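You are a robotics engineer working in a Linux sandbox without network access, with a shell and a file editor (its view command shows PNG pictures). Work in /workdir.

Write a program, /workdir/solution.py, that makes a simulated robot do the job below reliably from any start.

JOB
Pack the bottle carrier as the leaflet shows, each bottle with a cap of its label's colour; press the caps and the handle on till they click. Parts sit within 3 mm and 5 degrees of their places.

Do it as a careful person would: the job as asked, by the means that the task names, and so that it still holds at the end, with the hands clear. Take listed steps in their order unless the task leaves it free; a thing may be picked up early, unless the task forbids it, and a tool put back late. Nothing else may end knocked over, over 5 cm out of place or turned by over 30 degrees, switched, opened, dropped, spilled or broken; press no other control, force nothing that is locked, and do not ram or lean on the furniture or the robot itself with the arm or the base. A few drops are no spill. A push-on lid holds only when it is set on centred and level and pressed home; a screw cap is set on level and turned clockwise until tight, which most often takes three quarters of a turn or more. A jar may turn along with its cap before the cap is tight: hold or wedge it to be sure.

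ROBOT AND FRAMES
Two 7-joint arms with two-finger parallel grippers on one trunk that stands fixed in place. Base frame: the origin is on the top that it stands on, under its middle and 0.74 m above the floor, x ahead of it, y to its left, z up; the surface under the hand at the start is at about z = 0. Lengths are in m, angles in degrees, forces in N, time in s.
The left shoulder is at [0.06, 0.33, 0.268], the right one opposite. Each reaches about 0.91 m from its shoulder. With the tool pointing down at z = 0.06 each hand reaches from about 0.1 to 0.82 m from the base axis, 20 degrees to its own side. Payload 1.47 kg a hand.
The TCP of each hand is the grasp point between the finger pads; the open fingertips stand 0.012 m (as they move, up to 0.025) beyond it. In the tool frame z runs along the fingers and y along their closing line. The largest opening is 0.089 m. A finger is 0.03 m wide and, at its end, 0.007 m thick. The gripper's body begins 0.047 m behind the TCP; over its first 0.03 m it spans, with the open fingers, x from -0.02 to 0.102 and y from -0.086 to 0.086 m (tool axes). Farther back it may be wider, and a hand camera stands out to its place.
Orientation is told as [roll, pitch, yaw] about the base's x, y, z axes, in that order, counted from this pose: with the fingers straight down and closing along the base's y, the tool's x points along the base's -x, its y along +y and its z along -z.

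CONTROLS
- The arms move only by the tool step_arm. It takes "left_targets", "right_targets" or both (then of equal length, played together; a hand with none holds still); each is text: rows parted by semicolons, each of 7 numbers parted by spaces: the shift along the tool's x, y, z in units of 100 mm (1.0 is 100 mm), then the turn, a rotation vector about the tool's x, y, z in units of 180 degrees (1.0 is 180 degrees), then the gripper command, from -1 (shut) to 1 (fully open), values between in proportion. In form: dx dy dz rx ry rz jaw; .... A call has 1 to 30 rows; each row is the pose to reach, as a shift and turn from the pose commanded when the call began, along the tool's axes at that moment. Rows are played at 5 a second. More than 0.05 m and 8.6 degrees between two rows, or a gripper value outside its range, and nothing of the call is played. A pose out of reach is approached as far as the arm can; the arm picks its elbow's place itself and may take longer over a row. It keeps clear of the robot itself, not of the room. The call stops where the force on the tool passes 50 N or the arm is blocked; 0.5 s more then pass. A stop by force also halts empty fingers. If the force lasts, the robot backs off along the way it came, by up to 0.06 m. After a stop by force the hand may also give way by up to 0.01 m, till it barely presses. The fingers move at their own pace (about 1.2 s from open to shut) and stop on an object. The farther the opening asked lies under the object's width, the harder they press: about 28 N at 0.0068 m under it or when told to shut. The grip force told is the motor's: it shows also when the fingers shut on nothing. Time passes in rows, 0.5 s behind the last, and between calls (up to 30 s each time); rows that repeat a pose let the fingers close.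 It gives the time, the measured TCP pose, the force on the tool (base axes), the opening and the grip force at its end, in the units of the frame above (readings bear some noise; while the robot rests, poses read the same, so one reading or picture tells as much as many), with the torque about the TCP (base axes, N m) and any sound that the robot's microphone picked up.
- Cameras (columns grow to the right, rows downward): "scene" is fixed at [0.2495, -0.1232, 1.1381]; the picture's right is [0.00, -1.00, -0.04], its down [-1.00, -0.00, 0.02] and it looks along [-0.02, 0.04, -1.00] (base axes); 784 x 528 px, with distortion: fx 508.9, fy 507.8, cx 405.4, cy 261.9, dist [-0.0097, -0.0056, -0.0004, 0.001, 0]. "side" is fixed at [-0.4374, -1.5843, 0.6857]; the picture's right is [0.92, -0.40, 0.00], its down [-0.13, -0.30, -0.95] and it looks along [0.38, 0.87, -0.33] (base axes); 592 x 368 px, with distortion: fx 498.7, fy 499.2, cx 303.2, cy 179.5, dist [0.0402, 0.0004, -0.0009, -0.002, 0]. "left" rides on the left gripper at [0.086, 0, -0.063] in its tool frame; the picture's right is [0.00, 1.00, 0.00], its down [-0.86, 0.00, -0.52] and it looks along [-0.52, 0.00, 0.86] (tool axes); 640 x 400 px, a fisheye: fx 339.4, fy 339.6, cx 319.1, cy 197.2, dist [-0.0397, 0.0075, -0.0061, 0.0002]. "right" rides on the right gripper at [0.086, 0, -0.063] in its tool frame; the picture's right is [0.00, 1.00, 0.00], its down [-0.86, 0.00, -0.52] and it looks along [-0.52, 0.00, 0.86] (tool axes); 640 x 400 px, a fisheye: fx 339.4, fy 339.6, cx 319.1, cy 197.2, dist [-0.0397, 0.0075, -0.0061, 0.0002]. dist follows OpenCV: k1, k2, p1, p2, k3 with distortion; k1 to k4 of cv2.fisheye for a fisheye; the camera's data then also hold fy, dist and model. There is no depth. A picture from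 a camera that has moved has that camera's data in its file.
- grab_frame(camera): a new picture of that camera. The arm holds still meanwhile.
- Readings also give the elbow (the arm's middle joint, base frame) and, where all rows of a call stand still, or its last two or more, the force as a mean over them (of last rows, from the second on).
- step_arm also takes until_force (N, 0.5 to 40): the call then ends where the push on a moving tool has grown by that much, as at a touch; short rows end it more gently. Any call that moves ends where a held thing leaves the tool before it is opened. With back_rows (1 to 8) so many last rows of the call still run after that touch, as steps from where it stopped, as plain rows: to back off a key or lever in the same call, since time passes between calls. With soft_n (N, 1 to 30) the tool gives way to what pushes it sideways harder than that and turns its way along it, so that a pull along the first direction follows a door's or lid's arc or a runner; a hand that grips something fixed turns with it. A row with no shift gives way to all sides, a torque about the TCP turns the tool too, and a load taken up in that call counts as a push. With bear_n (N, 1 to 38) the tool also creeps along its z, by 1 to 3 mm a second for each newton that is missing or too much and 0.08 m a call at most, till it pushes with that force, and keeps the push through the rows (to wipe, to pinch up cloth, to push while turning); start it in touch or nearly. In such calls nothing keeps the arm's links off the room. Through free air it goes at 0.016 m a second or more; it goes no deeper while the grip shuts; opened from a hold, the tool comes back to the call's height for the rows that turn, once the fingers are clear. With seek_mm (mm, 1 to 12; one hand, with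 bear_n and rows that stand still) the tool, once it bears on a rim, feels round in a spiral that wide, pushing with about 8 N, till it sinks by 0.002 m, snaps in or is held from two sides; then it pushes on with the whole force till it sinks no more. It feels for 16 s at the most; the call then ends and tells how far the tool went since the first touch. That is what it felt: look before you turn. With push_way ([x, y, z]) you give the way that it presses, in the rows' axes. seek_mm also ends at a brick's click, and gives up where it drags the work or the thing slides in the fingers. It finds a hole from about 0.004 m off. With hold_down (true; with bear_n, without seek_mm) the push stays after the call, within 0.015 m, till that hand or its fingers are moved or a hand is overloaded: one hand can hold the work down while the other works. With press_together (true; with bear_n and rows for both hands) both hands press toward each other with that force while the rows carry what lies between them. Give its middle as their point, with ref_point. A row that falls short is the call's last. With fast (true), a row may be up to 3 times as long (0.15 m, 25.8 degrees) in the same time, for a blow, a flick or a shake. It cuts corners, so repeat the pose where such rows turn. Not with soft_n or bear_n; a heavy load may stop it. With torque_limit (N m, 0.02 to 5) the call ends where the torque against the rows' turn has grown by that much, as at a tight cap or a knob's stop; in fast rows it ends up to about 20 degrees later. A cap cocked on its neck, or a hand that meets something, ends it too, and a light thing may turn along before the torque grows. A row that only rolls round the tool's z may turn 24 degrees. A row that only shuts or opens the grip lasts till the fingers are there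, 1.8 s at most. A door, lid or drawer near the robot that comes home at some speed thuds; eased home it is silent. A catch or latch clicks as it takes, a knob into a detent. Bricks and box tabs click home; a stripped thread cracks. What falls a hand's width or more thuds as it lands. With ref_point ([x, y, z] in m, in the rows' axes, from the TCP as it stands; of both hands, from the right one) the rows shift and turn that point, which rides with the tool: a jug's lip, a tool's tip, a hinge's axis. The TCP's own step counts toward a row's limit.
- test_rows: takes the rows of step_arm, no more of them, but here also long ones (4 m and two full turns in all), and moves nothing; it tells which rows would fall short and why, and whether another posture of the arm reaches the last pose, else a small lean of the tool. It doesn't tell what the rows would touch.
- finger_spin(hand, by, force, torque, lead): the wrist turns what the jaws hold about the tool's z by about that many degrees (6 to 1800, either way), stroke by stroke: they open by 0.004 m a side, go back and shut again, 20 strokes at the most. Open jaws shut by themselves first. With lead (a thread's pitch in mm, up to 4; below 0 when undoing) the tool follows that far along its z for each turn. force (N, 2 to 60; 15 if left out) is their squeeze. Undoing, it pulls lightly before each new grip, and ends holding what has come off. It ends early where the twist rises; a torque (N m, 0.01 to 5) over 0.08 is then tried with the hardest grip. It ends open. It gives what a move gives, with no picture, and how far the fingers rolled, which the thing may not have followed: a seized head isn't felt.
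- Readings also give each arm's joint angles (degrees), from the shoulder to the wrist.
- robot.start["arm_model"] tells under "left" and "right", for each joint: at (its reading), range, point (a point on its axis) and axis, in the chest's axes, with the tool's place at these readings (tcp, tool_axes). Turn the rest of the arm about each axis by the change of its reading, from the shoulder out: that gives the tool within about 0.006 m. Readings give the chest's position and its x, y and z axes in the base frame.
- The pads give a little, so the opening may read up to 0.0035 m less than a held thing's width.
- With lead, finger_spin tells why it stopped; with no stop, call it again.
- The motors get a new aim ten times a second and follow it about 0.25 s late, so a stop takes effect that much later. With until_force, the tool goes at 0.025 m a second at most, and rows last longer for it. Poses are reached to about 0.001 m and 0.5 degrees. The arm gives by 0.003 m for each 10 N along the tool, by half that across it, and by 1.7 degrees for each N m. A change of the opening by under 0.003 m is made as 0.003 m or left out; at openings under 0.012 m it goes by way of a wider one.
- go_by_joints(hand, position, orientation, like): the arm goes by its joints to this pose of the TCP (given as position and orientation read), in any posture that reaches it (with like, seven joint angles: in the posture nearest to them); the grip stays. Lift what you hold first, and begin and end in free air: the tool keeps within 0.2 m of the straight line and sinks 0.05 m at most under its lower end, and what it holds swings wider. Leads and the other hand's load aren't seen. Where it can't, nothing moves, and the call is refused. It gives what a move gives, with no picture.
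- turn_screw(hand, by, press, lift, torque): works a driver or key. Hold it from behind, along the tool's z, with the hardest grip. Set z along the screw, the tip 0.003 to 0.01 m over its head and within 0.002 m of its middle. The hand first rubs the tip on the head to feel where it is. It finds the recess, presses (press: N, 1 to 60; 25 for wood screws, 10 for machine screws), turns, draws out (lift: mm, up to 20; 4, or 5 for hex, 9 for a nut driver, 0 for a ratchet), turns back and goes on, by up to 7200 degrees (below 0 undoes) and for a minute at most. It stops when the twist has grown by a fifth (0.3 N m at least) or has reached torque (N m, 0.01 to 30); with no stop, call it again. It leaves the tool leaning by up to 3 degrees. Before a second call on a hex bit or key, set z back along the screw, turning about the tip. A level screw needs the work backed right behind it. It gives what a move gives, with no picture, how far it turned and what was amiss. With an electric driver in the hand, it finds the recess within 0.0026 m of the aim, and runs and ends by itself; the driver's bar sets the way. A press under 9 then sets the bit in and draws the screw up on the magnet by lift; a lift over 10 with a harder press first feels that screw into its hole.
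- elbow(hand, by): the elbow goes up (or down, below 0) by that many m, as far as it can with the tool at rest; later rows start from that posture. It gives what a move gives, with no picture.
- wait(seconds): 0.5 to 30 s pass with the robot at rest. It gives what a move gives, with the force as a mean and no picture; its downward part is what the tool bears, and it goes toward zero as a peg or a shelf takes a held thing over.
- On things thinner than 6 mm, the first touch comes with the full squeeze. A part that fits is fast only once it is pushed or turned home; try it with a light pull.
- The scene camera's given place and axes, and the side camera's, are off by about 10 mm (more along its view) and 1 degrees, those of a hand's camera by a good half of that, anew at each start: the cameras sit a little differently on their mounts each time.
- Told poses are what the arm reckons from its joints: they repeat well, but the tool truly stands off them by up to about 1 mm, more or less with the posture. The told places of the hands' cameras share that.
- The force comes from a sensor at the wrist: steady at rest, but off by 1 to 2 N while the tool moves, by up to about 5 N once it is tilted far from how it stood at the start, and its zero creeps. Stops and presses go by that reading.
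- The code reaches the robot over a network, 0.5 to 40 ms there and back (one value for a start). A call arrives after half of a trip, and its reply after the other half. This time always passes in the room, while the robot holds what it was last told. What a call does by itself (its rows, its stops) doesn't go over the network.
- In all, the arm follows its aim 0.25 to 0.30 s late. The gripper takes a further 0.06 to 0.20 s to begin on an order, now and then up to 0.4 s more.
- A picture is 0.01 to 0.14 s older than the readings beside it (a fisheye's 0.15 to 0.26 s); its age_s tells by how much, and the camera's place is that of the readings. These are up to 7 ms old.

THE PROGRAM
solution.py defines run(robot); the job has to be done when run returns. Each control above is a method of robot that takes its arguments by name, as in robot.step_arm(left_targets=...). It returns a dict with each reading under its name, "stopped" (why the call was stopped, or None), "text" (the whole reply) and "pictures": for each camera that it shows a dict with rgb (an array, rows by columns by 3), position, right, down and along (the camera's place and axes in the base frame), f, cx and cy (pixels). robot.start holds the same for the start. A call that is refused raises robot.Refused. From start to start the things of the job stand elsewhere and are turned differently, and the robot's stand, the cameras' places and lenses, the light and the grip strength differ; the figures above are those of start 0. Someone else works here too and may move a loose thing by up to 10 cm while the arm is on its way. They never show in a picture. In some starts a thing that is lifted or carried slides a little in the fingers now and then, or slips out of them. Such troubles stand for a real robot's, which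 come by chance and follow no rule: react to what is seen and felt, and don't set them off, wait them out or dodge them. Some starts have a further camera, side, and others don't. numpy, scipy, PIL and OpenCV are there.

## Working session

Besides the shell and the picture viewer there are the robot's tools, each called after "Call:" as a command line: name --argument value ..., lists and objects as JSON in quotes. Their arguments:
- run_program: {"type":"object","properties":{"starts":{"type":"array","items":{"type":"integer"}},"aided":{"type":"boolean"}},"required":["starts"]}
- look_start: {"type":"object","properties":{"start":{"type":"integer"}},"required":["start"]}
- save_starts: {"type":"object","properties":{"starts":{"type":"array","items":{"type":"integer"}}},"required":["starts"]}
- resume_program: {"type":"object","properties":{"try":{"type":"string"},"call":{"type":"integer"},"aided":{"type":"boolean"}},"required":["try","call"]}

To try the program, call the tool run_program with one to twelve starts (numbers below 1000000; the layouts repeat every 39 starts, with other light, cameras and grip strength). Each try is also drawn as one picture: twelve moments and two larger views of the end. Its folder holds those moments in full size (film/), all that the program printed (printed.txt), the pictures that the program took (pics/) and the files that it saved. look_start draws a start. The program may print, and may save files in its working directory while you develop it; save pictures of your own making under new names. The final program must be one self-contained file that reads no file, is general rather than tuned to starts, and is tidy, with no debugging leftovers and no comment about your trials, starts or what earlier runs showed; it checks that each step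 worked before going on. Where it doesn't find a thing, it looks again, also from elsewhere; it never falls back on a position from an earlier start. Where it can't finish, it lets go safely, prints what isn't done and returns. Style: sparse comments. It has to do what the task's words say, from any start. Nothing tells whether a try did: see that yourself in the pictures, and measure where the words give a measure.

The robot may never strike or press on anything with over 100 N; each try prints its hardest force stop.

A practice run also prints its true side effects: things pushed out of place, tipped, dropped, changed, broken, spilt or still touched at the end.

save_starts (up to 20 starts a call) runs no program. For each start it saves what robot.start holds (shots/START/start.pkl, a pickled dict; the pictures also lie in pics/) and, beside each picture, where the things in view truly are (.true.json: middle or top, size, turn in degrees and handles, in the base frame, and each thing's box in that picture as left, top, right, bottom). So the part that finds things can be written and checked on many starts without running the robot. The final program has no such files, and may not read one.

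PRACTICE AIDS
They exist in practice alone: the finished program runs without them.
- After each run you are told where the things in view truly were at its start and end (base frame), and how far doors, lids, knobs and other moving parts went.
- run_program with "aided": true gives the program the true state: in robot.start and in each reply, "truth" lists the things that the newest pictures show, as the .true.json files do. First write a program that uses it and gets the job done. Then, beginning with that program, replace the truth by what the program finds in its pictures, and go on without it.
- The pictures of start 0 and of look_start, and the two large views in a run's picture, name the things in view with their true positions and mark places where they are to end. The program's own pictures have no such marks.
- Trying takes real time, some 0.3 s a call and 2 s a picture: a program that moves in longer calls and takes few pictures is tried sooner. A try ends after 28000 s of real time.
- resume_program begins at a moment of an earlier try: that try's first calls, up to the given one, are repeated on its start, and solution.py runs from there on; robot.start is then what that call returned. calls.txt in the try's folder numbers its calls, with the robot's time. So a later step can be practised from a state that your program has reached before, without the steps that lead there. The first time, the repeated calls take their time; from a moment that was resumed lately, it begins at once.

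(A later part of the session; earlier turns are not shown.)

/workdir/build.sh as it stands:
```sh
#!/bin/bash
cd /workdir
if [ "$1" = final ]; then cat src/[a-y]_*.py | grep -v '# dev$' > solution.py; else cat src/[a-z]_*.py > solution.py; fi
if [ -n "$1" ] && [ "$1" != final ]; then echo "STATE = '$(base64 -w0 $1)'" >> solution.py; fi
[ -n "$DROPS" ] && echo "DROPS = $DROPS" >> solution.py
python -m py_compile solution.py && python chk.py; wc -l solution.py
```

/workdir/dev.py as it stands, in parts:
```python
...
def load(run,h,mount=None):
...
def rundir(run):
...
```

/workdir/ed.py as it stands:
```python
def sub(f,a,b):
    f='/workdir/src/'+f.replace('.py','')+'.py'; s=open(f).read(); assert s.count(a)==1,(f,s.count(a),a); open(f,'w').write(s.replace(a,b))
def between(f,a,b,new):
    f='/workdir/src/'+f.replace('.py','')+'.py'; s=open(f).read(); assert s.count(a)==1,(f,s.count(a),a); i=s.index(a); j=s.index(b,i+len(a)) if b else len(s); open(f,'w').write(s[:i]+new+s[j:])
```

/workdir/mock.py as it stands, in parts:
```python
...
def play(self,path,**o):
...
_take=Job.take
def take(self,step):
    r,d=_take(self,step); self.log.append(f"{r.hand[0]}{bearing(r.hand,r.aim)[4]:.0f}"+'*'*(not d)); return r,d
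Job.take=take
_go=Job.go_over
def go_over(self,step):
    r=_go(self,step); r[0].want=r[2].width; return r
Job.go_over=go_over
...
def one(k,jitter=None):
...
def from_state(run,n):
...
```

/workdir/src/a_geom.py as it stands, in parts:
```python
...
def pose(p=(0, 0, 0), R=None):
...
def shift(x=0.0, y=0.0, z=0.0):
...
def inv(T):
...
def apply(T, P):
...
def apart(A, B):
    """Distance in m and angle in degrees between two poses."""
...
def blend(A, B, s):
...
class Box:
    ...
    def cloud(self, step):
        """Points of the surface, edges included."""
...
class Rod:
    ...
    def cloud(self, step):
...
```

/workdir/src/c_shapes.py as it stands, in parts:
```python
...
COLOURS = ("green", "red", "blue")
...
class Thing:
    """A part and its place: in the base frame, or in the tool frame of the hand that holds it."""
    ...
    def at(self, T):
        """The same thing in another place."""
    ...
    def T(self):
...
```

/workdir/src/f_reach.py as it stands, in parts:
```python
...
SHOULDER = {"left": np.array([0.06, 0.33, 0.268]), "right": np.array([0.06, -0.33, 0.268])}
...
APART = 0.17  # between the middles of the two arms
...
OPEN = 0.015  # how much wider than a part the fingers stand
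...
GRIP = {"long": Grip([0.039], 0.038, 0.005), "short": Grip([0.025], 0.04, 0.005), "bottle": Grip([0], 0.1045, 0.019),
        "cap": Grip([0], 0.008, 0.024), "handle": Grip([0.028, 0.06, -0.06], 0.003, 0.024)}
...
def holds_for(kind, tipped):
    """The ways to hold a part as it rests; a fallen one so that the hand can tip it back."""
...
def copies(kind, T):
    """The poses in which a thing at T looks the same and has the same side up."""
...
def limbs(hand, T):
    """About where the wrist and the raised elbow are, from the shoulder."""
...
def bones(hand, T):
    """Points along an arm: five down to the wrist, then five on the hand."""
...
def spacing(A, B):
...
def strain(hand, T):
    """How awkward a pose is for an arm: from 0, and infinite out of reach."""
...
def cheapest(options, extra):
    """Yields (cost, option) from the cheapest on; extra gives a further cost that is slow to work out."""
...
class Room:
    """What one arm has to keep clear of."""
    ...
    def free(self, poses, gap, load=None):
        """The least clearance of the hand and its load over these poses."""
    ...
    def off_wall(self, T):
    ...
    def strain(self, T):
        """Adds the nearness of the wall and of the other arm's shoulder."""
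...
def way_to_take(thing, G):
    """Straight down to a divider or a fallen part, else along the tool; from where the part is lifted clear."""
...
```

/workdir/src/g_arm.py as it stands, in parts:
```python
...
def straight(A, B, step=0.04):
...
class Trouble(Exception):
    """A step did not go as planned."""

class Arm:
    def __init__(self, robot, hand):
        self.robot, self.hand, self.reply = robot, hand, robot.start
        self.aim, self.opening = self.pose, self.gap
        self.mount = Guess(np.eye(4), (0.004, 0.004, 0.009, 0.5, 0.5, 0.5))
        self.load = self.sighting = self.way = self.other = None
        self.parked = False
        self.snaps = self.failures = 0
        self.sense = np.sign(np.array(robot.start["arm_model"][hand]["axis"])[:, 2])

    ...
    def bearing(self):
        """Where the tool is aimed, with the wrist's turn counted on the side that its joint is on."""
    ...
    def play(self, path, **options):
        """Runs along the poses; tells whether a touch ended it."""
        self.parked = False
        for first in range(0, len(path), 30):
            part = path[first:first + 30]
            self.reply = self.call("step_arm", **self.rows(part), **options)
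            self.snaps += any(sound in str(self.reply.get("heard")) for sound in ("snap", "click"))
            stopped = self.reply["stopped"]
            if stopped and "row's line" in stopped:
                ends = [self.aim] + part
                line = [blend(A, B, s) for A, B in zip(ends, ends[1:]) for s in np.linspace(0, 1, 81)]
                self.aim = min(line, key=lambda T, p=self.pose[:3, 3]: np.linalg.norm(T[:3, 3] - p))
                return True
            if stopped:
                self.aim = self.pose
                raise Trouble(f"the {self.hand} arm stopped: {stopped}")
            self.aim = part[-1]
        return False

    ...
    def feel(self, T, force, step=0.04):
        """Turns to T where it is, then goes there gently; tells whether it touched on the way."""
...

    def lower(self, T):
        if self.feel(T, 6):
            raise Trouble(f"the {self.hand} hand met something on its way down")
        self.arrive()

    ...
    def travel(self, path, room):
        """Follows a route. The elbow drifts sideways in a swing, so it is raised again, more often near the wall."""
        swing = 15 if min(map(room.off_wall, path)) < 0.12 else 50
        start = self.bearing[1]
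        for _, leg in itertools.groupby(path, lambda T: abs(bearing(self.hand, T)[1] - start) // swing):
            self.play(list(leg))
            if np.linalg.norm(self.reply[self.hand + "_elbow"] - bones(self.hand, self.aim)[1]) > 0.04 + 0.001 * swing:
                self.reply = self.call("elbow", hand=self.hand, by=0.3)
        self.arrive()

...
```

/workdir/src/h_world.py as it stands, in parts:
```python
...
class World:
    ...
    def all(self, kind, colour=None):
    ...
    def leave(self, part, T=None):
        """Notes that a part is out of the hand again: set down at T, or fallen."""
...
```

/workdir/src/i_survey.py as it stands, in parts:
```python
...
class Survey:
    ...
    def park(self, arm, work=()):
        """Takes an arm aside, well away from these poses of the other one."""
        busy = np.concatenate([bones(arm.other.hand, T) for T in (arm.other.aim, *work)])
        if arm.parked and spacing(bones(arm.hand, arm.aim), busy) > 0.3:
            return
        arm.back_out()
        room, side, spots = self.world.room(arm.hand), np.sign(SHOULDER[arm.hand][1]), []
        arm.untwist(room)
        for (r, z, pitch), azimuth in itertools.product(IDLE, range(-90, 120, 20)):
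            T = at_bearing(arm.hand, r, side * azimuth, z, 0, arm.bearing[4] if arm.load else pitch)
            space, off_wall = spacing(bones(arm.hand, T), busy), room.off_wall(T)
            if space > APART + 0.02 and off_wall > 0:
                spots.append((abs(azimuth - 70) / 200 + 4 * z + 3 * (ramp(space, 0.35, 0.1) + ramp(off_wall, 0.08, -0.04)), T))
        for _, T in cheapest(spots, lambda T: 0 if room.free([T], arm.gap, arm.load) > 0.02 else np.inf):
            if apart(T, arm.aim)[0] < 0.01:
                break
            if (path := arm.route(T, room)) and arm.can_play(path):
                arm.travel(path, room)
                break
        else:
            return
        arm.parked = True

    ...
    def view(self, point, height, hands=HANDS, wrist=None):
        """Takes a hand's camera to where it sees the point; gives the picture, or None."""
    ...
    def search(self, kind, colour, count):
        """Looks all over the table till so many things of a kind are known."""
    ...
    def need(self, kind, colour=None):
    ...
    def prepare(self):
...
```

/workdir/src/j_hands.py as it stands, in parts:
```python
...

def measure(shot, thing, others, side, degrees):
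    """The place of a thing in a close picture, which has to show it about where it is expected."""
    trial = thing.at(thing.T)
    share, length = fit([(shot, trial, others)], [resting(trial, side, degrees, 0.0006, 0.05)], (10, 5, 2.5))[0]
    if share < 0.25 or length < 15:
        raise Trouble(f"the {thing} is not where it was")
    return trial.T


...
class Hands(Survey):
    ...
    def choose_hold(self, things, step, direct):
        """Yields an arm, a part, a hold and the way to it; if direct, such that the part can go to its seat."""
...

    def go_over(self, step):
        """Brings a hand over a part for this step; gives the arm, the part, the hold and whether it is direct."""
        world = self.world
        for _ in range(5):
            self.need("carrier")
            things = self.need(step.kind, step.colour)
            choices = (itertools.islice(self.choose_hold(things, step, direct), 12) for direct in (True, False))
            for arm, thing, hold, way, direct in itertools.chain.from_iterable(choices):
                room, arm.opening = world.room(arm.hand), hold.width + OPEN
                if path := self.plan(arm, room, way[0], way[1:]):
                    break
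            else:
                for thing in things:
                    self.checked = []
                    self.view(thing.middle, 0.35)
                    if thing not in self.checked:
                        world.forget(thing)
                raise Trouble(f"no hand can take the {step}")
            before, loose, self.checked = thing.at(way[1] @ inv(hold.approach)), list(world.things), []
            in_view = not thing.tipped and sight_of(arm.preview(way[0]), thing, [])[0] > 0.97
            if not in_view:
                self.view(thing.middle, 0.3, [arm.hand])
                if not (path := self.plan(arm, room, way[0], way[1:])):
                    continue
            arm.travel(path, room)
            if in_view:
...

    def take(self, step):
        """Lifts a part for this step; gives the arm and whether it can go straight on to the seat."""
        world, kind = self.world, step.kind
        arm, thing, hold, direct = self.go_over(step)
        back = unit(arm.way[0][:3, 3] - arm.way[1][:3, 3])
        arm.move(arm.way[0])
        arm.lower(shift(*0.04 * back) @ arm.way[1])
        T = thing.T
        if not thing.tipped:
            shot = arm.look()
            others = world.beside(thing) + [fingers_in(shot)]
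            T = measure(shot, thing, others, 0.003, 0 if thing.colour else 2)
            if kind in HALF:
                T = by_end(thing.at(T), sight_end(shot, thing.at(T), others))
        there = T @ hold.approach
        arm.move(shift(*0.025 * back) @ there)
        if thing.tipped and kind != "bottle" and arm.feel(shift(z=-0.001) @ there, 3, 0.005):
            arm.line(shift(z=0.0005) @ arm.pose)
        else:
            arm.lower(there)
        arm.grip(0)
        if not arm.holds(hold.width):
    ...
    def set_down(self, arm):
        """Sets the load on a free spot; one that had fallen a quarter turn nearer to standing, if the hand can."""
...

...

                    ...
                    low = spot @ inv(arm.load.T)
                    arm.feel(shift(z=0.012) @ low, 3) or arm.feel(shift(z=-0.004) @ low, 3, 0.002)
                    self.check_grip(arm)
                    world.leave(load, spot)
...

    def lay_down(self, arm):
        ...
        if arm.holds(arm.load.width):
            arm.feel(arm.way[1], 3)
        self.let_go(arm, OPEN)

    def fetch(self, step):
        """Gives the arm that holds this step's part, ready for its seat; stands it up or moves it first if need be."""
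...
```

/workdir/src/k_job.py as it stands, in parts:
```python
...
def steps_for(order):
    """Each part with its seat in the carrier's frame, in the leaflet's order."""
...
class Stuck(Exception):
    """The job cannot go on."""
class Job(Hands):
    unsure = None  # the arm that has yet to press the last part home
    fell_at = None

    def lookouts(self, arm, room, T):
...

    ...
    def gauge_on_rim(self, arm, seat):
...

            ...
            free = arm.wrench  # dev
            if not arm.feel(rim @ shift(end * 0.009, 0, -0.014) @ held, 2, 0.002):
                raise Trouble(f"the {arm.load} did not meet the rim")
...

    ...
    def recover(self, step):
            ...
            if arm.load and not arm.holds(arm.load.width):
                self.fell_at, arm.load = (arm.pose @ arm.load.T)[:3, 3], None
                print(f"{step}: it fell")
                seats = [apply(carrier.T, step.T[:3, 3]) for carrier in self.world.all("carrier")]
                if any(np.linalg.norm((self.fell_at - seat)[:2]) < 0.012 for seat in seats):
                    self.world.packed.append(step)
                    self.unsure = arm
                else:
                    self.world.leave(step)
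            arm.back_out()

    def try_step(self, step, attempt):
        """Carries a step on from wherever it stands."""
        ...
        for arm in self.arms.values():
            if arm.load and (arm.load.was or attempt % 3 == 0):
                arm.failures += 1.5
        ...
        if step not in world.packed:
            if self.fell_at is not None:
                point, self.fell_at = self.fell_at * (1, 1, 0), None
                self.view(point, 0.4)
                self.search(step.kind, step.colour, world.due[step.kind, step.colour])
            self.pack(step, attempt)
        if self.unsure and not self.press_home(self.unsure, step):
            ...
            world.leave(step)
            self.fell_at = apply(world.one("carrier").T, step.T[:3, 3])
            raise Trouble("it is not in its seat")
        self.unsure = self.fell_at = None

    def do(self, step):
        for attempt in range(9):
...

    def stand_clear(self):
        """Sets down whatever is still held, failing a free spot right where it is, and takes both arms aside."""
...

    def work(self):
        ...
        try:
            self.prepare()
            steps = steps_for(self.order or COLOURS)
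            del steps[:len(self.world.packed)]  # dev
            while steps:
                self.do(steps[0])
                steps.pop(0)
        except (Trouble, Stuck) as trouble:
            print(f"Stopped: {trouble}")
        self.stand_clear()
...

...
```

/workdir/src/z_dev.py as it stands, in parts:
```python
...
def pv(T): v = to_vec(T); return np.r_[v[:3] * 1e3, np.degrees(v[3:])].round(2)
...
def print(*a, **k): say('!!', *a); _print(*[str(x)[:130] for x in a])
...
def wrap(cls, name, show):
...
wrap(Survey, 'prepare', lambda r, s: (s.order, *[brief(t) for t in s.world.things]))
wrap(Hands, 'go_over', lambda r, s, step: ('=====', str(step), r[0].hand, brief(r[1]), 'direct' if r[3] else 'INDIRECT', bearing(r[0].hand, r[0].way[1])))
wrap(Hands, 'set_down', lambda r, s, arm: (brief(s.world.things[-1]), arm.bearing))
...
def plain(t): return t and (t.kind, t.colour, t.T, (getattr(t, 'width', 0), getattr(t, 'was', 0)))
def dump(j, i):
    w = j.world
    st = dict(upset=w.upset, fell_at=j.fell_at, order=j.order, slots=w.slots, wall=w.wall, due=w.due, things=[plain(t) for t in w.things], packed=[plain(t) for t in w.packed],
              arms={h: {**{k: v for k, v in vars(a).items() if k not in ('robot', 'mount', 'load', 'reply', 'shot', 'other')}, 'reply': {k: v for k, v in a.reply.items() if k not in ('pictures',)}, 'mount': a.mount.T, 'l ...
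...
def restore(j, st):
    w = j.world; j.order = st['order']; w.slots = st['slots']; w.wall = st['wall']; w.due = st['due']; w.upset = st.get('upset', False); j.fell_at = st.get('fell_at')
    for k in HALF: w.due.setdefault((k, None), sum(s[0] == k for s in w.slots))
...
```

View /workdir/runs/044_start49/film.png

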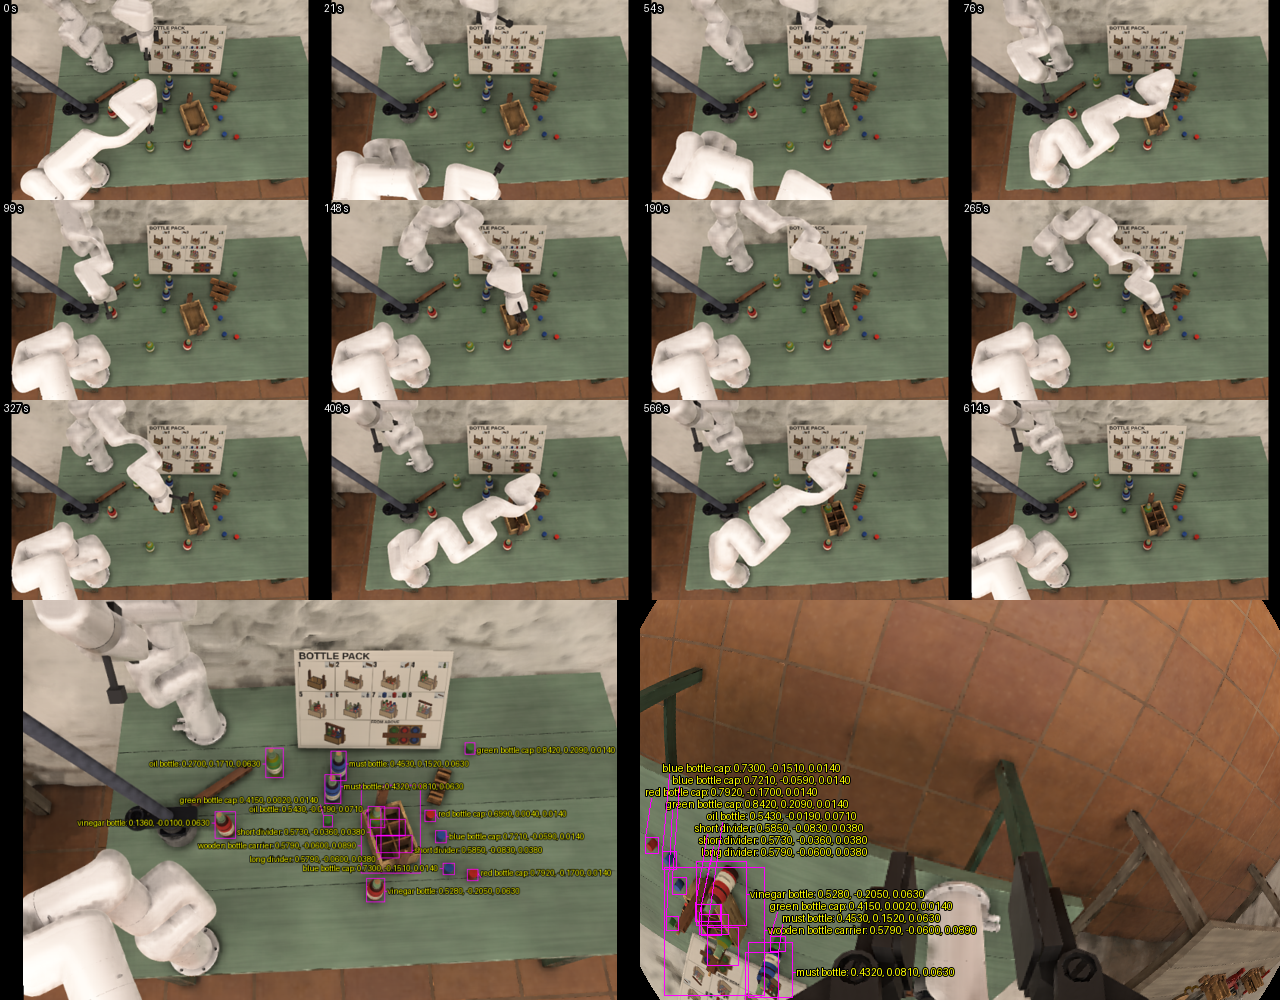

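```bash
cd /workdir; grep -vE "check_load|measure carrier|grip 0\.0|grip 0 0.0 |\] see " runs/044_start49/log.txt | sed -n '101,135p' | cut -c1-190; echo; grep -B22 -A8 "sticks" runs/044_start48/log.txt | grep -E "rim|down|go_to|sticks|end|level" | cut -c1-150
```

```text
[329 t480 p36]    rim -1.0 at [-10.72   5.21  64.64] rot [-0.07  0.06 -0.32] F [-0.52  0.43  0.3 ] M [-0.07 -0.08 -0.04]
[332 t483 p36]    rim 1.0 at [ 7.68  4.89 64.67] rot [-0.07 -0.04 -0.32] F [ 0.37 -0.19  0.8 ] M [-0.01  0.    0.  ]
[337 t487 p36]    peck 6.0 at [-2.45  0.57 60.34] rot [-0.25  4.09 -0.21] F [ 0.19 -0.04 -0.  ] M [-0.01  0.02  0.01]
[339 t489 p36]    peck 6.5 at [-1.28 -0.99 63.69] rot [-0.27  4.38  0.29] F [0.36 0.22 3.2 ] M [ 0.03  0.23 -0.03]
[342 t491 p36]    peck 6.5 at [-1.05  0.16 63.29] rot [-0.24  4.39 -0.51] F [0.31 0.44 2.9 ] M [ 0.04  0.16 -0.01]
[345 t493 p36]    peck 6.5 at [-0.92 -0.85 63.09] rot [-0.18  4.38  0.44] F [0.5  0.81 2.8 ] M [ 0.04  0.23 -0.03]
[348 t495 p36]    peck 6.5 at [ 0.19 -0.43 60.31] rot [-0.17  4.09  0.04] F [ 0.17 -0.14  0.5 ] M [0.02 0.01 0.02]
[349 t496 p36]    level 0.0 at [-1.08  0.01 54.84] rot [0.01 0.29 0.03] F [-0.35 -0.64  0.  ] M [-0.1   0.03 -0.06]
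[350 t500 p36]    down 1.2 at [-0.96 -0.01  4.69] rot [0.1  0.29 0.08] F [-0.05  0.22  0.1 ] M [-0.06  0.04 -0.02]
[358 t515 p36]    height 2.8
[358 t515 p36] pack green bottle
[368 t529 p37] go_over ===== green bottle right gbot(333,-206) direct [ 0.3  24.46  0.13  6.04  0.  ]
[372 t538 p38] measure green bottle [-0.28 -0.13  0.29  0.01 -0.   -0.  ]
[375 t542 p38] grip 0 0.0189 27.7
[384 t556 p40] go_to_seat [ 0.57 32.75  0.21 40.96 -0.02]
[388 t564 p40]    push 0.0 at [ 0.03 -0.03  2.89] rot [ 0.22  0.36 -0.16] F [ 0.06 -0.19  0.1 ] M [ 0.03 -0.   -0.  ]
[390 t566 p40] pack green bottle
[397 t575 p40] !! green bottle: the left arm stopped: stopped in row 3 (left hand): the arm was blocked; the commanded pose is now the measured one
[397 t575 p40] pack green bottle
[399 t578 p40] !! green bottle: the left arm stopped: stopped in row 2 (left hand): the arm was blocked (forearm on something outside); the commanded pose is now the measured one
[399 t578 p40] pack green bottle
[401 t580 p40] !! green bottle: the left arm stopped: stopped in row 2 (left hand): the arm was blocked (forearm on something outside); the commanded pose is now the measured one
[401 t580 p40] pack green bottle
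[403 t583 p40] !! green bottle: the left arm stopped: stopped in row 2 (left hand): the arm was blocked (forearm on something outside); the commanded pose is now the measured one
[403 t583 p40] pack green bottle
[405 t586 p40] !! green bottle: the left arm stopped: stopped in row 2 (left hand): the arm was blocked (forearm on something outside); the commanded pose is now the measured one
[405 t586 p40] pack green bottle
[407 t589 p40] !! green bottle: the left arm stopped: stopped in row 2 (left hand): the arm was blocked (forearm on something outside); the commanded pose is now the measured one
[407 t589 p40] pack green bottle
[409 t592 p40] !! green bottle: the left arm stopped: stopped in row 2 (left hand): the arm was blocked (forearm on something outside); the commanded pose is now the measured one
[409 t592 p40] pack green bottle
[411 t595 p40] !! green bottle: the left arm stopped: stopped in row 3 (left hand): the arm was blocked (forearm on something outside); the commanded pose is now the measured one
[411 t595 p40] pack green bottle
[413 t598 p40] !! green bottle: the left arm stopped: stopped in row 2 (left hand): the arm was blocked (forearm on something outside); the commanded pose is now the measured one
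[413 t598 p40] !! Stopped: the green bottle could not be packed

[156 t222 p21]    end -0.0
[160 t230 p22] go_to_seat [  0.34 -66.63   0.16 -17.35   9.8 ]
[163 t235 p22]    rim -1.0 at [-8.33  6.04 66.01] rot [0.09 0.33 0.07] F [-0.19  0.12  0.1 ] M [-0.02 -0.02 -0.01]
[166 t238 p22]    rim 1.0 at [ 9.69  6.58 63.14] rot [0.19 0.33 0.08] F [0.  0.  0.9] M [-0.01 -0.02  0.01]
[175 t246 p22]    level 0.0 at [ 0.03 -0.1  54.6 ] rot [0.29 0.47 0.09] F [0.3  0.97 0.5 ] M [ 0.08 -0.01 -0.  ]
[176 t249 p22]    down 1.2 at [-0.37  0.01 27.7 ] rot [0.19 0.47 0.07] F [-0.58  0.26 -0.3 ] M [-0.03 -0.07 -0.01]
[178 t253 p22]    down 1.8 at [-0.08 -0.02 23.1 ] rot [0.19 0.47 0.07] F [-0.69  0.17 -1.3 ] M [-0.02 -0.08 -0.04]
[180 t257 p22]    down 2.5 at [-0.07  0.08 15.5 ] rot [0.19 0.47 0.07] F [-0.61 -0.04 -1.4 ] M [-0.02 -0.08 -0.03]
[182 t261 p22]    down 2.5 at [-0.16  0.05 11.66] rot [0.19 0.37 0.18] F [-0.4   0.04 -1.  ] M [-0.05 -0.13  0.01]
[183 t264 p22] !! short divider: the short divider sticks
[189 t269 p23]    end 0.4
[193 t277 p24] go_to_seat [  0.34 -66.79   0.16 -17.31   7.74]
[196 t283 p24]    rim -1.0 at [-8.32  6.48 61.89] rot [0.1  0.15 0.09] F [-0.12 -0.19  1.2 ] M [-0.01  0.06  0.01]
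[199 t286 p24]    rim 1.0 at [10.02  6.83 64.  ] rot [0.1  0.05 0.09] F [0.21 0.08 0.6 ] M [ 0.01  0.02 -0.  ]
```

```bash
cd /workdir && cat > t56.py <<'E'
import re,glob,numpy as np
rows=[]
for f in sorted(glob.glob('runs/03[0-9]_start*/log.txt')+glob.glob('runs/04*_start*/log.txt')):
    b=None;hand=None;cur=None
    for l in open(f):
        if 'go_over' in l: hand=l.split()[6:8]
        if 'go_to_seat' in l: b=l.split('go_to_seat')[1].strip()
        m=re.search(r' rim (\S+) at \[([^\]]*)\]',l)
        if m:
            z=float(m.group(2).split()[2])
            if float(m.group(1))<0: cur=[f[5:16],hand,b,z]
            elif cur: rows.append(cur+[z])
d=np.array([r[3]-r[4] for r in rows]); print(len(d),np.percentile(d,[0,5,25,50,75,95,100]).round(2))
for r in rows:
    if abs(r[3]-r[4])>0.9: print(r)
E
python t56.py
```

```text
128 [-3.18 -0.5  -0.25 -0.03  0.12  2.73  8.57]
['037_start27', ['divider', 'right'], '[  0.39  50.5    0.16 -51.5   -0.  ]', 77.28, 68.71]
['037_start27', ['divider', 'right'], '[  0.4   49.78   0.16 -50.87  -6.14]', 63.44, 59.74]
['043_start22', ['divider', 'left'], '[  0.54 -63.66   0.16  64.8    0.04]', 61.11, 64.29]
['044_start39', ['divider', 'right'], '[  0.36  38.09   0.16 -12.92  -0.  ]', 67.93, 63.8]
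['044_start39', ['divider', 'right'], '[ 0.35 30.27  0.16 -4.58 -0.  ]', 67.53, 64.4]
['044_start48', ['divider', 'left'], '[  0.34 -66.63   0.16 -17.35   9.8 ]', 66.01, 63.14]
['044_start48', ['divider', 'left'], '[  0.34 -66.79   0.16 -17.31   7.74]', 61.89, 64.0]
['044_start49', ['divider', 'left'], '[  0.64 -34.21   0.16  49.17  19.8 ]', 67.63, 64.01]
['044_start49', ['divider', 'left'], '[  0.64 -33.96   0.16  49.02  17.21]', 65.94, 64.2]
['044_start49', ['divider', 'left'], '[  0.64 -33.81   0.16  47.13  15.96]', 66.74, 64.27]
['044_start50', ['divider', 'left'], '[   0.3   -43.66    0.16 -135.8    -0.  ]', 71.05, 64.64]
```

```bash
cd /workdir && sed -n '388,402p' runs/044_start49/calls.txt | cut -c1-260; cat > t57.py <<'E'
from mock import *
for n in (358,390,397,399,411):
    st=pickle.load(open(rundir('44.49')+f'/state{n}.pkl','rb')); d=st['arms']['left']; r=d['reply']
    W=st['wall']; room=types.SimpleNamespace(hand='left',wall=W)
    print(n,'bearing',bearing('left',d['aim']).round(2),'joints',r['left_joint angles'],'elbow',r['left_elbow'],'model',bones('left',d['aim'])[1].round(3),'offwall',round(Room.off_wall(room,d['aim']),3),'elbow to wall',round(-apply(inv(W),r['left_elbow'])[1],3))
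print(pv(W), -apply(inv(W),SHOULDER['left'])[1])
E
python t57.py; grep -n "elbow left" runs/044_start49/log.txt | tail -5
```

```text
388 563.7 s step_arm
389 564.7 s step_arm
390 566.2 s step_arm
391 568.0 s test_rows
392 569.8 s step_arm
393 570.9 s step_arm
394 571.8 s step_arm
395 572.7 s step_arm
396 573.7 s step_arm
397 574.6 s step_arm
398 576.8 s test_rows
399 577.6 s step_arm
400 579.5 s test_rows
401 580.3 s step_arm
402 582.1 s test_rows
358 bearing [  0.69 -35.98   0.24  35.98  15.  ] joints [42.4, 34.9, -5.2, 70.5, -6.8, 63.3, 40.6] elbow [0.219, 0.1919, 0.4779] model [0.22 0.2  0.48] offwall 0.126 elbow to wall 0.288
390 bearing [  0.2 -90.    0.6   0.  -25. ] joints [63.5, -2.1, 24.9, 47.7, 0.2, 159.1, -1.9] elbow [0.0571, 0.2869, 0.5631] model [0.06 0.29 0.56] offwall 0.123 elbow to wall 0.203
397 bearing [  0.28 -12.59   0.6   -0.41  -0.1 ] joints [30.2, -12.0, -12.1, 61.3, -3.2, 130.6, 3.2] elbow [0.056, 0.3452, 0.5651] model [0.05 0.33 0.57] offwall 0.006 elbow to wall 0.145
399 bearing [  0.28 -12.87   0.6   -0.43  -0.7 ] joints [30.2, -11.8, -12.1, 60.9, -2.9, 131.3, 3.2] elbow [0.057, 0.344, 0.5649] model [0.05 0.33 0.57] offwall 0.007 elbow to wall 0.146
411 bearing [  0.23 -13.     0.59   0.18 -12.2 ] joints [29.4, -9.8, -12.4, 58.7, -1.3, 142.9, 3.4] elbow [0.0659, 0.3389, 0.565] model [0.06 0.33 0.57] offwall 0.008 elbow to wall 0.151
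[562.64 460.43   0.     0.    -0.    -3.4 ] 0.1600000000000001
10:[58 t76 p13]    elbow left 0.3 [0.001, 0.3513, 0.5591]
```

```bash
cd /workdir && grep -vE "check_load|measure carrier|grip 0\.0|grip 0 0.0 |   (rim|peck|level|down|end|push) " runs/044_start39/log.txt | sed -n '20,100p' | cut -c1-170 | tail -52; ls runs/044_start39/state*.pkl | sed 's/.*state//' | sort -n | tail -10 | tr '\n' ' '; sed -n 84,112p src/c_shapes.py
```

```text
[245 t338 p30] see right +gbot(118,-92)
[249 t342 p31] go_over ===== green bottle right gbot(118,-91) direct [ 0.25 76.29  0.13 -1.35  0.  ]
[253 t352 p32] measure green bottle [-0.41 -0.19  0.47  0.   -0.01 -0.  ]
[256 t355 p32] grip 0 0.0189 28.1
[257 t356 p32] !! green bottle: the right arm stopped: stopped in row 4 (right hand): the held thing left the tool; the commanded pose is now the measured one
[257 t356 p32] pack green bottle
[258 t357 p32] !! green bottle: it fell
[262 t360 p33] see right +gbot(119,-87)
[266 t363 p34] go_over ===== green bottle right gbot(119,-88) direct [ 0.25 76.24  0.13 -1.27  0.  ]
[270 t373 p35] measure green bottle [ 0.28  0.07  0.47  0.   -0.01 -0.  ]
[273 t377 p35] grip 0 0.0189 28.3
[282 t389 p37] go_to_seat [ 0.32 44.19  0.21 41.7  -0.12]
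[288 t400 p37] pack green bottle
[292 t402 p38] go_over ===== green bottle right gbot(195,-65) direct [ 0.3  62.94  0.13 -2.95  0.  ]
[296 t412 p39] measure green bottle [-0.66 -0.06  0.27 -0.   -0.   -0.  ]
[299 t416 p39] grip 0 0.0189 27.7
[308 t429 p41] go_to_seat [  0.37  41.89   0.21 -60.8    0.24]
[314 t439 p41] pack red bottle
[321 t447 p41]    elbow right 0.3 [0.0159, -0.3341, 0.562]
[325 t451 p41]    elbow right 0.3 [0.038, -0.312, 0.5641]
[330 t458 p42] see left ~rbot(62,207)11
[330 t458 p42] go_over ===== red bottle left rbot(227,316) direct [ 0.17 -4.83  0.13  4.83  0.  ]
[334 t468 p43] measure red bottle [-0.4   0.29  1.03  0.   -0.02  0.  ]
[337 t472 p43] grip 0 0.0189 27.7
[350 t492 p45] go_to_seat [  0.54 -62.28   0.21 -16.67  -0.36]
[356 t503 p45] pack red bottle
[359 t509 p45]    elbow left 0.3 [-0.0109, 0.456, 0.5278]
[361 t510 p46] go_over ===== red bottle left rbot(63,209) direct [  0.13 -88.41   0.13  -1.59 -20.  ]
[365 t520 p47] measure red bottle [-0.1  -0.12  0.22  0.   -0.   -0.  ]
[368 t523 p47] grip 0 0.0189 27.8
[377 t538 p49] go_to_seat [  0.55 -56.51   0.22  82.54 -19.98]
[383 t548 p49] pack blue bottle
[387 t554 p50] go_over ===== blue bottle left bbot(112,86) direct [  0.25 -77.87   0.13   2.96  -0.  ]
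[391 t564 p51] measure blue bottle [-0.29  0.11  0.61  0.   -0.01  0.  ]
[394 t567 p51] grip 0 0.0189 28.4
[403 t580 p53] go_to_seat [  0.59 -62.3    0.21  28.39  -0.37]
[409 t591 p53] pack blue bottle
[417 t602 p53]    elbow left 0.3 [0.0309, 0.327, 0.5641]
[433 t620 p54] go_over ===== blue bottle right bbot(236,80) direct [ 0.45 66.82  0.13 -6.81  0.  ]
[437 t630 p55] measure blue bottle [-0.37 -0.37  0.44  0.   -0.01  0.  ]
[440 t634 p55] grip 0 0.0189 28.1
[449 t647 p57] go_to_seat [ 0.36 26.58  0.21 44.65 -0.25]
[455 t657 p57] pack green cap
[462 t666 p58] go_over ===== green cap right gcap(374,-472) direct [  0.34 -24.38   0.03  -5.64  -0.  ]
[466 t676 p59] measure green cap [-0.43  0.01 -0.57 -0.    0.   -0.  ]
[469 t679 p59] grip 0 0.024 27.8
[475 t686 p59]    elbow right 0.3 [-0.0309, -0.323, 0.5509]
[478 t689 p59]    elbow right 0.3 [-0.022, -0.3828, 0.5491]
[480 t690 p60] measure bottle [-0.28  0.31 -0.04 -0.   -0.   -0.  ]
[484 t694 p61] measure bottle [-0.36  0.51  0.01 -0.   -0.    0.  ]
[484 t694 p61] go_to_seat [ 0.32 44.1   0.18 11.98  0.  ]
[496 t714 p61]    heard snap
455.pkl 498.pkl 514.pkl 530.pkl 534.pkl 538.pkl 542.pkl 546.pkl 550.pkl 554.pkl                                *(Hole(0.0042, x, 0.016, "wood") for x in both(PEG_X))]}[kind]()


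LEAN, TIP = turn(EX, 60), turn(EY, 90)
Rest = collections.namedtuple("Rest", "T width low low_next")


@functools.lru_cache
def rests_of(kind):
    """The ways to rest on the table: standing, then each tipped a quarter turn about y from the one before.

    With each go its width along y, and how low the fingertips may be before and after it is tipped back."""
    rests = [Rest(LEAN if kind == "leaflet" else np.eye(4), 0, 0, 0)]
    if kind == "cap":
        rests += [Rest(shift(-0.0135, 0, 0.012) @ TIP, 0.024, 0.002, 0.002),
                  Rest(shift(z=0.027) @ TIP @ TIP, 0.024, 0.002, 0.002)]
    if kind == "bottle":
        rests += [Rest(shift(-0.065, 0, 0.021) @ TIP, 0.019, 0.007, 0.104)]
    if kind in HALF:
        rests += [Rest(shift(-0.03, 0, HALF[kind]) @ TIP, 0.005, 2 * HALF[kind] - 0.035, 0.03),
                  Rest(shift(0, -0.03, 0.0025) @ TIP @ turn(EZ, 90) @ TIP, 0.06, 0.0008, 2 * HALF[kind] - 0.04)]
    return rests


@functools.lru_cache
def samples_of(parts):
    """Points and normals of the outer surface, by skin."""
    found = {}
    for part in parts:
```

```bash
cd /workdir && tail -22 runs/044_start39/log.txt | cut -c1-130 | grep -v pack; cat > t58.py <<'E'
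from mock import *
j=from_state('44.39',534); w=j.world
cap=[t for t in w.all('cap','green')][0]; print(pv(cap.T),cap.tipped, [(t.kind,t.colour,pv(t.T)[:2]) for t in w.things if 0<apart(t.T,cap.T)[0]<0.13])
for hand in ('right',):
    room=w.room(hand,cap)
    for h in holds_for('cap',cap.tipped):
        for F in copies('cap',cap.T):
            way=way_to_take(cap.at(F),h.approach)
            print(round(h.cost,2),bearing(hand,way[1]).round(2),[round(room.strain(T),2) for T in way],[round(float(np.linalg.norm(limbs(hand,T)[0])),3) for T in way],[round(1e3*room.free([blend(*way,s)],h.width+OPEN),1) for s in (1,.7,.25,0)])
E
python t58.py
```

```text
[515 t745 p63] !! green cap: it fell
[519 t747 p64] see right +gcap^^(159,-404)
[524 t752 p65] see right ~gcap^(149,-392)21
[530 t762 p66] !! green cap: no hand can take the green cap
[534 t765 p67] !! green cap: no hand can take the green cap
[538 t768 p68] see right ~gcap^(168,-412)27
[538 t768 p68] !! green cap: no hand can take the green cap
[542 t771 p69] !! green cap: no hand can take the green cap
[546 t774 p70] !! green cap: no hand can take the green cap
[550 t777 p71] !! green cap: no hand can take the green cap
[554 t780 p72] !! green cap: no hand can take the green cap
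[558 t783 p73] !! green cap: no hand can take the green cap
[560 t788 p73] !! Not done: green cap, red cap, red cap, blue cap, blue cap, handle
[560 t788 p73] end cpu 79
[ 150.63 -391.43   12.     40.65   83.18  -40.65] 1 [('cap', 'red', array([ 165.33, -372.29])), ('cap', 'red', array([ 227.5 , -406.94]))]
0.5 [  0.13 -37.57   0.03 -14.51 -30.  ] [np.float64(0.01), np.float64(0.01)] [0.285, 0.191] [np.float64(-2.2), 30.0, 30.0, 30.0]
3.5 [  0.13 -37.57   0.03 165.49  30.  ] [np.float64(inf), np.float64(inf)] [0.285, 0.191] [np.float64(-2.2), np.float64(7.0), np.float64(7.2), np.float64(7.0)]
0.75 [  0.14 -37.81   0.03 -14.27 -45.  ] [np.float64(0.01), np.float64(0.01)] [0.317, 0.255] [np.float64(-11.3), 30.0, 30.0, 30.0]
3.75 [  0.14 -37.81   0.03 165.73  45.  ] [np.float64(inf), np.float64(inf)] [0.317, 0.255] [np.float64(-2.2), 30.0, 30.0, 30.0]
1.0 [  0.14 -37.86   0.03 -14.22 -60.  ] [np.float64(0.01), np.float64(0.01)] [0.343, 0.315] [np.float64(-40.3), np.float64(19.7), 30.0, 30.0]
1.0 [  0.14 -37.86   0.03 165.78  60.  ] [np.float64(inf), np.float64(inf)] [0.343, 0.315] [np.float64(-2.2), 30.0, 30.0, 30.0]
3.25 [  0.13 -37.14   0.03 -14.94 -15.  ] [np.float64(0.01), np.float64(1.23)] [0.248, 0.121] [np.float64(-2.2), 30.0, 30.0, 30.0]
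3.25 [  0.13 -37.14   0.03 165.06  15.  ] [np.float64(inf), np.float64(inf)] [0.248, 0.121] [np.float64(-6.9), np.float64(-9.1), np.float64(-9.3), np.float64(-9.2)]
3.0 [  0.13 -36.52   0.02 -15.57   0.  ] [np.float64(0.01), np.float64(inf)] [0.21, 0.05] [np.float64(-3.1), np.float64(11.3), np.float64(11.3), np.float64(11.3)]
3.0 [  0.13 -36.52   0.02 164.43  -0.  ] [np.float64(4.88), np.float64(inf)] [0.21, 0.05] [np.float64(-16.8), np.float64(-16.8), np.float64(-16.8), np.float64(-16.8)]
```

```bash
cd /workdir && for s in 41 42 48; do grep -B3 -A7 "not where it was" runs/044_start$s/log.txt | grep -vE "pack|elbow|grip" | cut -c1-130 | head -7; echo; done
```

```text
[451 t681 p59] go_over ===== red cap right rcap(129,-608) direct [  0.29 -76.13   0.03   1.2   -0.  ]
[455 t690 p60] !! red cap: the red cap is not where it was
[460 t696 p61] see right +rcap(42,-645) -rcap(129,-608)
[464 t702 p62] go_over ===== red cap right rcap(296,-493) direct [  0.29 -34.73   0.03   4.72   0.  ]
[468 t712 p63] measure red cap [-0.79 -0.18 -0.39  0.    0.    0.  ]
[478 t723 p64] check_load 0.93 [ 0.32  0.09 30.39 -0.01 -0.21  0.  ] 0.0232

[371 t565 p51] go_over ===== green cap left gcap(222,141) direct [  0.25 -49.53   0.03   4.5    0.  ]
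[375 t574 p52] !! green cap: the green cap is not where it was
[380 t580 p53] see left ~gcap(234,193)53
[384 t586 p54] go_over ===== green cap left gcap(234,193) direct [  0.22 -38.34   0.03  -6.68 -10.  ]
[388 t596 p55] measure green cap [-0.54 -0.01 -0.64  0.    0.    0.  ]
[396 t606 p56] check_load 0.52 [ 4.23 -0.01 32.04  0.    9.9  -0.  ] 0.0231
[396 t606 p56] measure bottle [-0.21  0.07 -0.01  0.   -0.    0.  ]

[438 t659 p53] go_over ===== green cap left gcap(340,-102) direct [  0.51 -57.01   0.03  -3.03  -0.  ]
[442 t668 p54] !! green cap: the green cap is not where it was
[447 t674 p55] see left ~gcap(293,-123)52
[451 t679 p56] go_over ===== green cap left gcap(293,-123) direct [  0.51 -62.8    0.03   2.82  -0.  ]
[455 t689 p57] measure green cap [-1.    0.03 -0.81 -0.    0.   -0.  ]
[463 t698 p58] check_load 0.71 [-1.07  0.05 29.85  0.01  0.1  -0.  ] 0.024
[463 t698 p58] measure bottle [-0.02  0.29 -0.03 -0.   -0.   -0.  ]
```

```bash
cd /workdir && cp -r src src_044 && cat > e.py <<'E'
from ed import *
sub('g_arm','''class Arm:
''','''class Blocked(Trouble):
    """An arm ran against something."""


class Arm:
''')
sub('g_arm','''                raise Trouble(f"the {self.hand} arm stopped: {stopped}")''','''                raise (Blocked if "blocked" in stopped else Trouble)(f"the {self.hand} arm {stopped}")''')
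sub('g_arm','''    def lower(self, T):''','''    def land(self, T, force, step, expected):
        """Feels down toward T. The force on a moving tool is noisy, so a touch above the expected height is felt again."""
        for _ in range(8):
            before = self.pose[2, 3]
            if not self.feel(T, force, step):
                return False
            if self.pose[2, 3] < expected or self.pose[2, 3] > before - 0.0008:
                break
        return True

    def lower(self, T):''')
sub('g_arm','''        start = self.bearing[1]
        for _, leg in itertools.groupby(path, lambda T: abs(bearing(self.hand, T)[1] - start) // swing):
            self.play(list(leg))
''','''        start, passed = self.bearing[1], [self.aim] + path
        for _, leg in itertools.groupby(path, lambda T: abs(bearing(self.hand, T)[1] - start) // swing):
            try:
                self.play(list(leg))
            except Blocked:
                here = min(range(len(passed)), key=lambda i: np.dot(apart(passed[i], self.aim), (1, 0.005)))
                back = passed[max(here - 5, 0):max(here, 1)][::-1]
                self.play(straight(self.aim, back[0]) + back[1:])
                raise
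''')
sub('i_survey','if space > APART + 0.02 and off_wall > 0:','if space > APART + 0.02 and off_wall > 0.025:')
sub('k_job','''            if not arm.feel(rim @ shift(end * 0.009, 0, -0.014) @ held, 2, 0.002):''','''            if not arm.land(rim @ shift(end * 0.009, 0, -0.014) @ held, 2, 0.002, (rim @ held)[2, 3] + 0.001):''')
sub('j_hands','''arm.feel(shift(z=-0.001) @ there, 3, 0.005):''','''arm.land(shift(z=-0.001) @ there, 3, 0.005, there[2, 3] + 0.003):''')
sub('j_hands','''                    arm.feel(shift(z=0.012) @ low, 3) or arm.feel(shift(z=-0.004) @ low, 3, 0.002)
''','''                    for height, step in ((0.012, 0.04), (-0.004, 0.002)):
                        if arm.land(shift(z=height) @ low, 3, step, low[2, 3] + 0.002):
                            break
''')
sub('j_hands','''            arm.feel(arm.way[1], 3)
''','''            arm.land(arm.way[1], 3, 0.04, 0)
''')
sub('j_hands','''    def go_over(self, step):
        """Brings a hand over a part for this step; gives the arm, the part, the hold and whether it is direct."""
        world = self.world
        for _ in range(5):
            self.need("carrier")
            things = self.need(step.kind, step.colour)
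            choices = (itertools.islice(self.choose_hold(things, step, direct), 12) for direct in (True, False))
''','''    def go_over(self, step, aside):
        """Brings a hand over a part for this step; gives the arm, the part, the hold and whether it is direct."""
        world = self.world
        for _ in range(5):
            self.need("carrier")
            things = [t for t in self.need(step.kind, step.colour) if not aside or apart(t.T, step.T)[0] < 0.03]
            choices = (itertools.islice(self.choose_hold(things, step, direct), 12) for direct in (True, False)[aside:])
''')
sub('j_hands','''                raise Trouble(f"no hand can take the {step}")''','''                raise BoxedIn(f"no hand can take the {step}")''')
sub('j_hands','''    def take(self, step):
        """Lifts a part for this step; gives the arm and whether it can go straight on to the seat."""
        world, kind = self.world, step.kind
        arm, thing, hold, direct = self.go_over(step)
''','''    def take(self, step, aside=False):
        """Lifts a part for this step, or that very part to set it aside; gives the arm and whether it suits the seat."""
        world, kind = self.world, step.kind
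        arm, thing, hold, direct = self.go_over(step, aside)
''')
sub('j_hands','''def measure(shot''','''class BoxedIn(Trouble):
    """No hand has room to take a part."""


def measure(shot''')
between('j_hands','''    def fetch(self, step):''',None,'''    def make_room(self, step):
        """Sets aside the loose part that stands closest to a part for this step."""
        wanted = [apply(t.T, t.cloud[::7]) for t in self.need(step.kind, step.colour)]
        loose = [t for t in self.world.things if t.kind in GRIP and (t.kind, t.colour) != (step.kind, step.colour)]
        gaps = [(min(spacing(apply(t.T, t.cloud[::7]), cloud) for cloud in wanted), t) for t in loose]
        for _, thing in cheapest([(gap, t) for gap, t in gaps if gap < 0.12], lambda t: 0):
            with contextlib.suppress(BoxedIn):
                return self.set_down(self.take(thing, True)[0])

    def fetch(self, step):
        """Gives the arm that holds this step's part, ready for its seat; stands it up or moves it first if need be."""
        refusals = 0
        for _ in range(8):
            try:
                arm, direct = self.take(step)
            except BoxedIn:
                refusals += 1
                if refusals > 2:
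                    raise
                if refusals == 2:
                    self.make_room(step)
                continue
            if direct:
                return arm
            self.set_down(arm)
        raise Trouble(f"the {step} could not be taken in a way that suits its seat")
''')
sub('k_job','''                self.fell_at, arm.load = (arm.pose @ arm.load.T)[:3, 3], None
                print(f"{step}: it fell")
                seats = [apply(carrier.T, step.T[:3, 3]) for carrier in self.world.all("carrier")]
                if any(np.linalg.norm((self.fell_at - seat)[:2]) < 0.012 for seat in seats):
                    self.world.packed.append(step)
                    self.unsure = arm
                else:
                    self.world.leave(step)
''','''                self.fallen, arm.load = arm.load.at(arm.pose @ arm.load.T), None
                print(f"The {self.fallen} fell")
                seats = [carrier.T @ step.T for carrier in self.world.all("carrier") if str(self.fallen) == str(step)]
                if any(np.linalg.norm((self.fallen.T - seat)[:2, 3]) < 0.012 for seat in seats):
                    self.world.packed.append(step)
                    self.unsure = arm
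                else:
                    self.world.leave(self.fallen)
''')
sub('k_job','''            if arm.load and (arm.load.was or attempt % 3 == 0):''','''            if arm.load and (arm.load.was or str(arm.load) != str(step) or attempt % 3 == 0):''')
sub('k_job','''            if self.fell_at is not None:
                point, self.fell_at = self.fell_at * (1, 1, 0), None
                self.view(point, 0.4)
                self.search(step.kind, step.colour, world.due[step.kind, step.colour])
''','''            if self.fallen:
                part, self.fallen = self.fallen, None
                self.view(part.T[:3, 3] * (1, 1, 0), 0.4)
                self.search(part.kind, part.colour, world.due[part.kind, part.colour])
''')
sub('k_job','''            self.fell_at = apply(world.one("carrier").T, step.T[:3, 3])''','''            self.fallen = step.at(world.one("carrier").T @ step.T)''')
sub('k_job','self.unsure = self.fell_at = None','self.unsure = self.fallen = None')
sub('k_job','    fell_at = None\n','    fallen = None  # a part that has yet to be found again, where it left the fingers\n')
between('k_job','    def do(self, step):','    def stand_clear','''    def persist(self, name, action):
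        """Repeats an action, which is told the number of the attempt, till it goes through."""
        for attempt in range(9):
            try:
                return action(attempt)
            except Trouble as trouble:
                print(f"{name}: {trouble}")
                if isinstance(trouble, Blocked):
                    self.world.wall = self.world.wall @ shift(y=-0.015)
        raise Stuck(f"the {name} failed too often")

''')
sub('k_job','''            self.prepare()
''','''            self.persist("look round", lambda _: self.prepare())
''')
sub('k_job','''                self.do(steps[0])''','''                self.persist(steps[0], functools.partial(self.try_step, steps[0]))''')
sub('k_job','''        except (Trouble, Stuck) as trouble:
            print(f"Stopped: {trouble}")''','''        except Stuck as reason:
            print(f"Stopped: {reason}")''')
sub('z_dev','fell_at=j.fell_at,','fallen=plain(j.fallen),')
sub('z_dev',"j.fell_at = st.get('fell_at')","f = st.get('fallen'); j.fallen = f and Thing(*f[:3])")
sub('z_dev',"wrap(Hands, 'go_over', lambda r, s, step:","wrap(Hands, 'go_over', lambda r, s, step, aside:")
E
python e.py; head -22 src/a_geom.py; sed -n '/^class Thing/,/^def /p' src/c_shapes.py; sed -i 's/def take(self,step):/def take(self,step,aside=False):/; s/_take(self,step)/_take(self,step,aside)/; s/def go_over(self,step):/def go_over(self,step,aside):/; s/_go(self,step)/_go(self,step,aside)/' mock.py; grep -n "\.do(\|fell_at" mc.py mock.py
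```

```text
"""Packs the bottle carrier: dividers, bottles, caps and handle, in the leaflet's order."""
import collections
import copy
import functools
import heapq
import itertools

import cv2
import numpy as np
from scipy.spatial.transform import Rotation

HANDS = ("left", "right")
DOWN = np.diag([-1.0, 1.0, -1.0])
EX, EY, EZ = np.eye(3)


# ---------------------------------------------------------------- poses

def unit(v):
    return v / (np.linalg.norm(v, axis=-1, keepdims=True) + 1e-12)


class Thing:
    """A part and its place: in the base frame, or in the tool frame of the hand that holds it."""

    def __init__(self, kind, colour=None, T=np.eye(4), parts=None, hand=None):
        self.kind, self.colour, self.hand, self.own_parts = kind, colour, hand, parts
        self.place = Guess(T, (0,) * 6)
        self.packed = []
        self.merit = 0.0

    @property
    def parts(self):
        return self.own_parts or shape(self.kind, self.colour, not self.hand and abs(self.T[2, 2]) < 0.3)

    @property
    def samples(self):
        return samples_of(tuple(self.parts))

    def cloud(self):
        P = np.concatenate([p.cloud(0.015 if p.half.max() > 0.12 else 0.006) for p in self.parts])
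        return P[(np.abs(P[:, :2]) > (0.07, 0.046)).any(1)] if self.kind == "carrier" else P

    def at(self, T):
        """The same thing in another place."""
        other = copy.copy(self)
        other.place = Guess(T, (0,) * 6)
        return other

    def __str__(self):
        return f"{self.colour} {self.kind}" if self.colour else self.kind + " divider" * (self.kind in HALF)

    @property
    def T(self):
        return self.place.T

    @property
    def tipped(self):
        """By how many quarter turns it is off standing."""
        return int(np.argmax([rest.T[2, :3] @ self.T[2, :3] for rest in rests_of(self.kind)]))

    @property
    def middle(self):
        return apply(self.T, self.cloud).mean(0)

    @property
    def contents(self):
        return [t.at(self.T @ t.T) for t in self.packed]

    def seen_from(self, shot):
        """Its pose in the frame of the picture's camera."""
        return inv(shot.lens @ shot.mount.T if self.hand else shot.camera) @ self.T

    def depth(self, shot, rays):
        back = inv(self.seen_from(shot))
        rays = rays @ back[:3, :3].T
        return np.min([p.depth(back[:3, 3], rays) for p in self.parts], 0)
```

```bash
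cd /workdir && sed -i 's/^import copy$/import contextlib\nimport copy/' src/a_geom.py && cat > t58.py <<'E'
from mock import *
j=from_state('44.39',534); w=j.world; w.upset=True
steps=steps_for(COLOURS)
j.try_step(steps[len(w.packed)],0); print(j.log)
j=from_state('44.49',390); w=j.world
j.try_step(steps[len(w.packed)],0); print(j.log,j.stats,[a.bearing for a in j.arms.values()])
E
python t58.py 2>&1 | tail; DROPS='{"until":12}' ./build.sh runs/044_start39/state534.pkl | tail -1
```

```text
['r-0*', 'r-30*', 'l-0']
['r-10'] {'rows': 89, 'parks': 0, 'wall': np.float64(0.23884054245267022), 'apart': np.float64(0.18807230481474768)} [array([  0.2, -90. ,   0.6,   0. , -25. ]), array([   0.62,   31.13,    0.33, -122.46,  -10.  ])]
2274 solution.py
```

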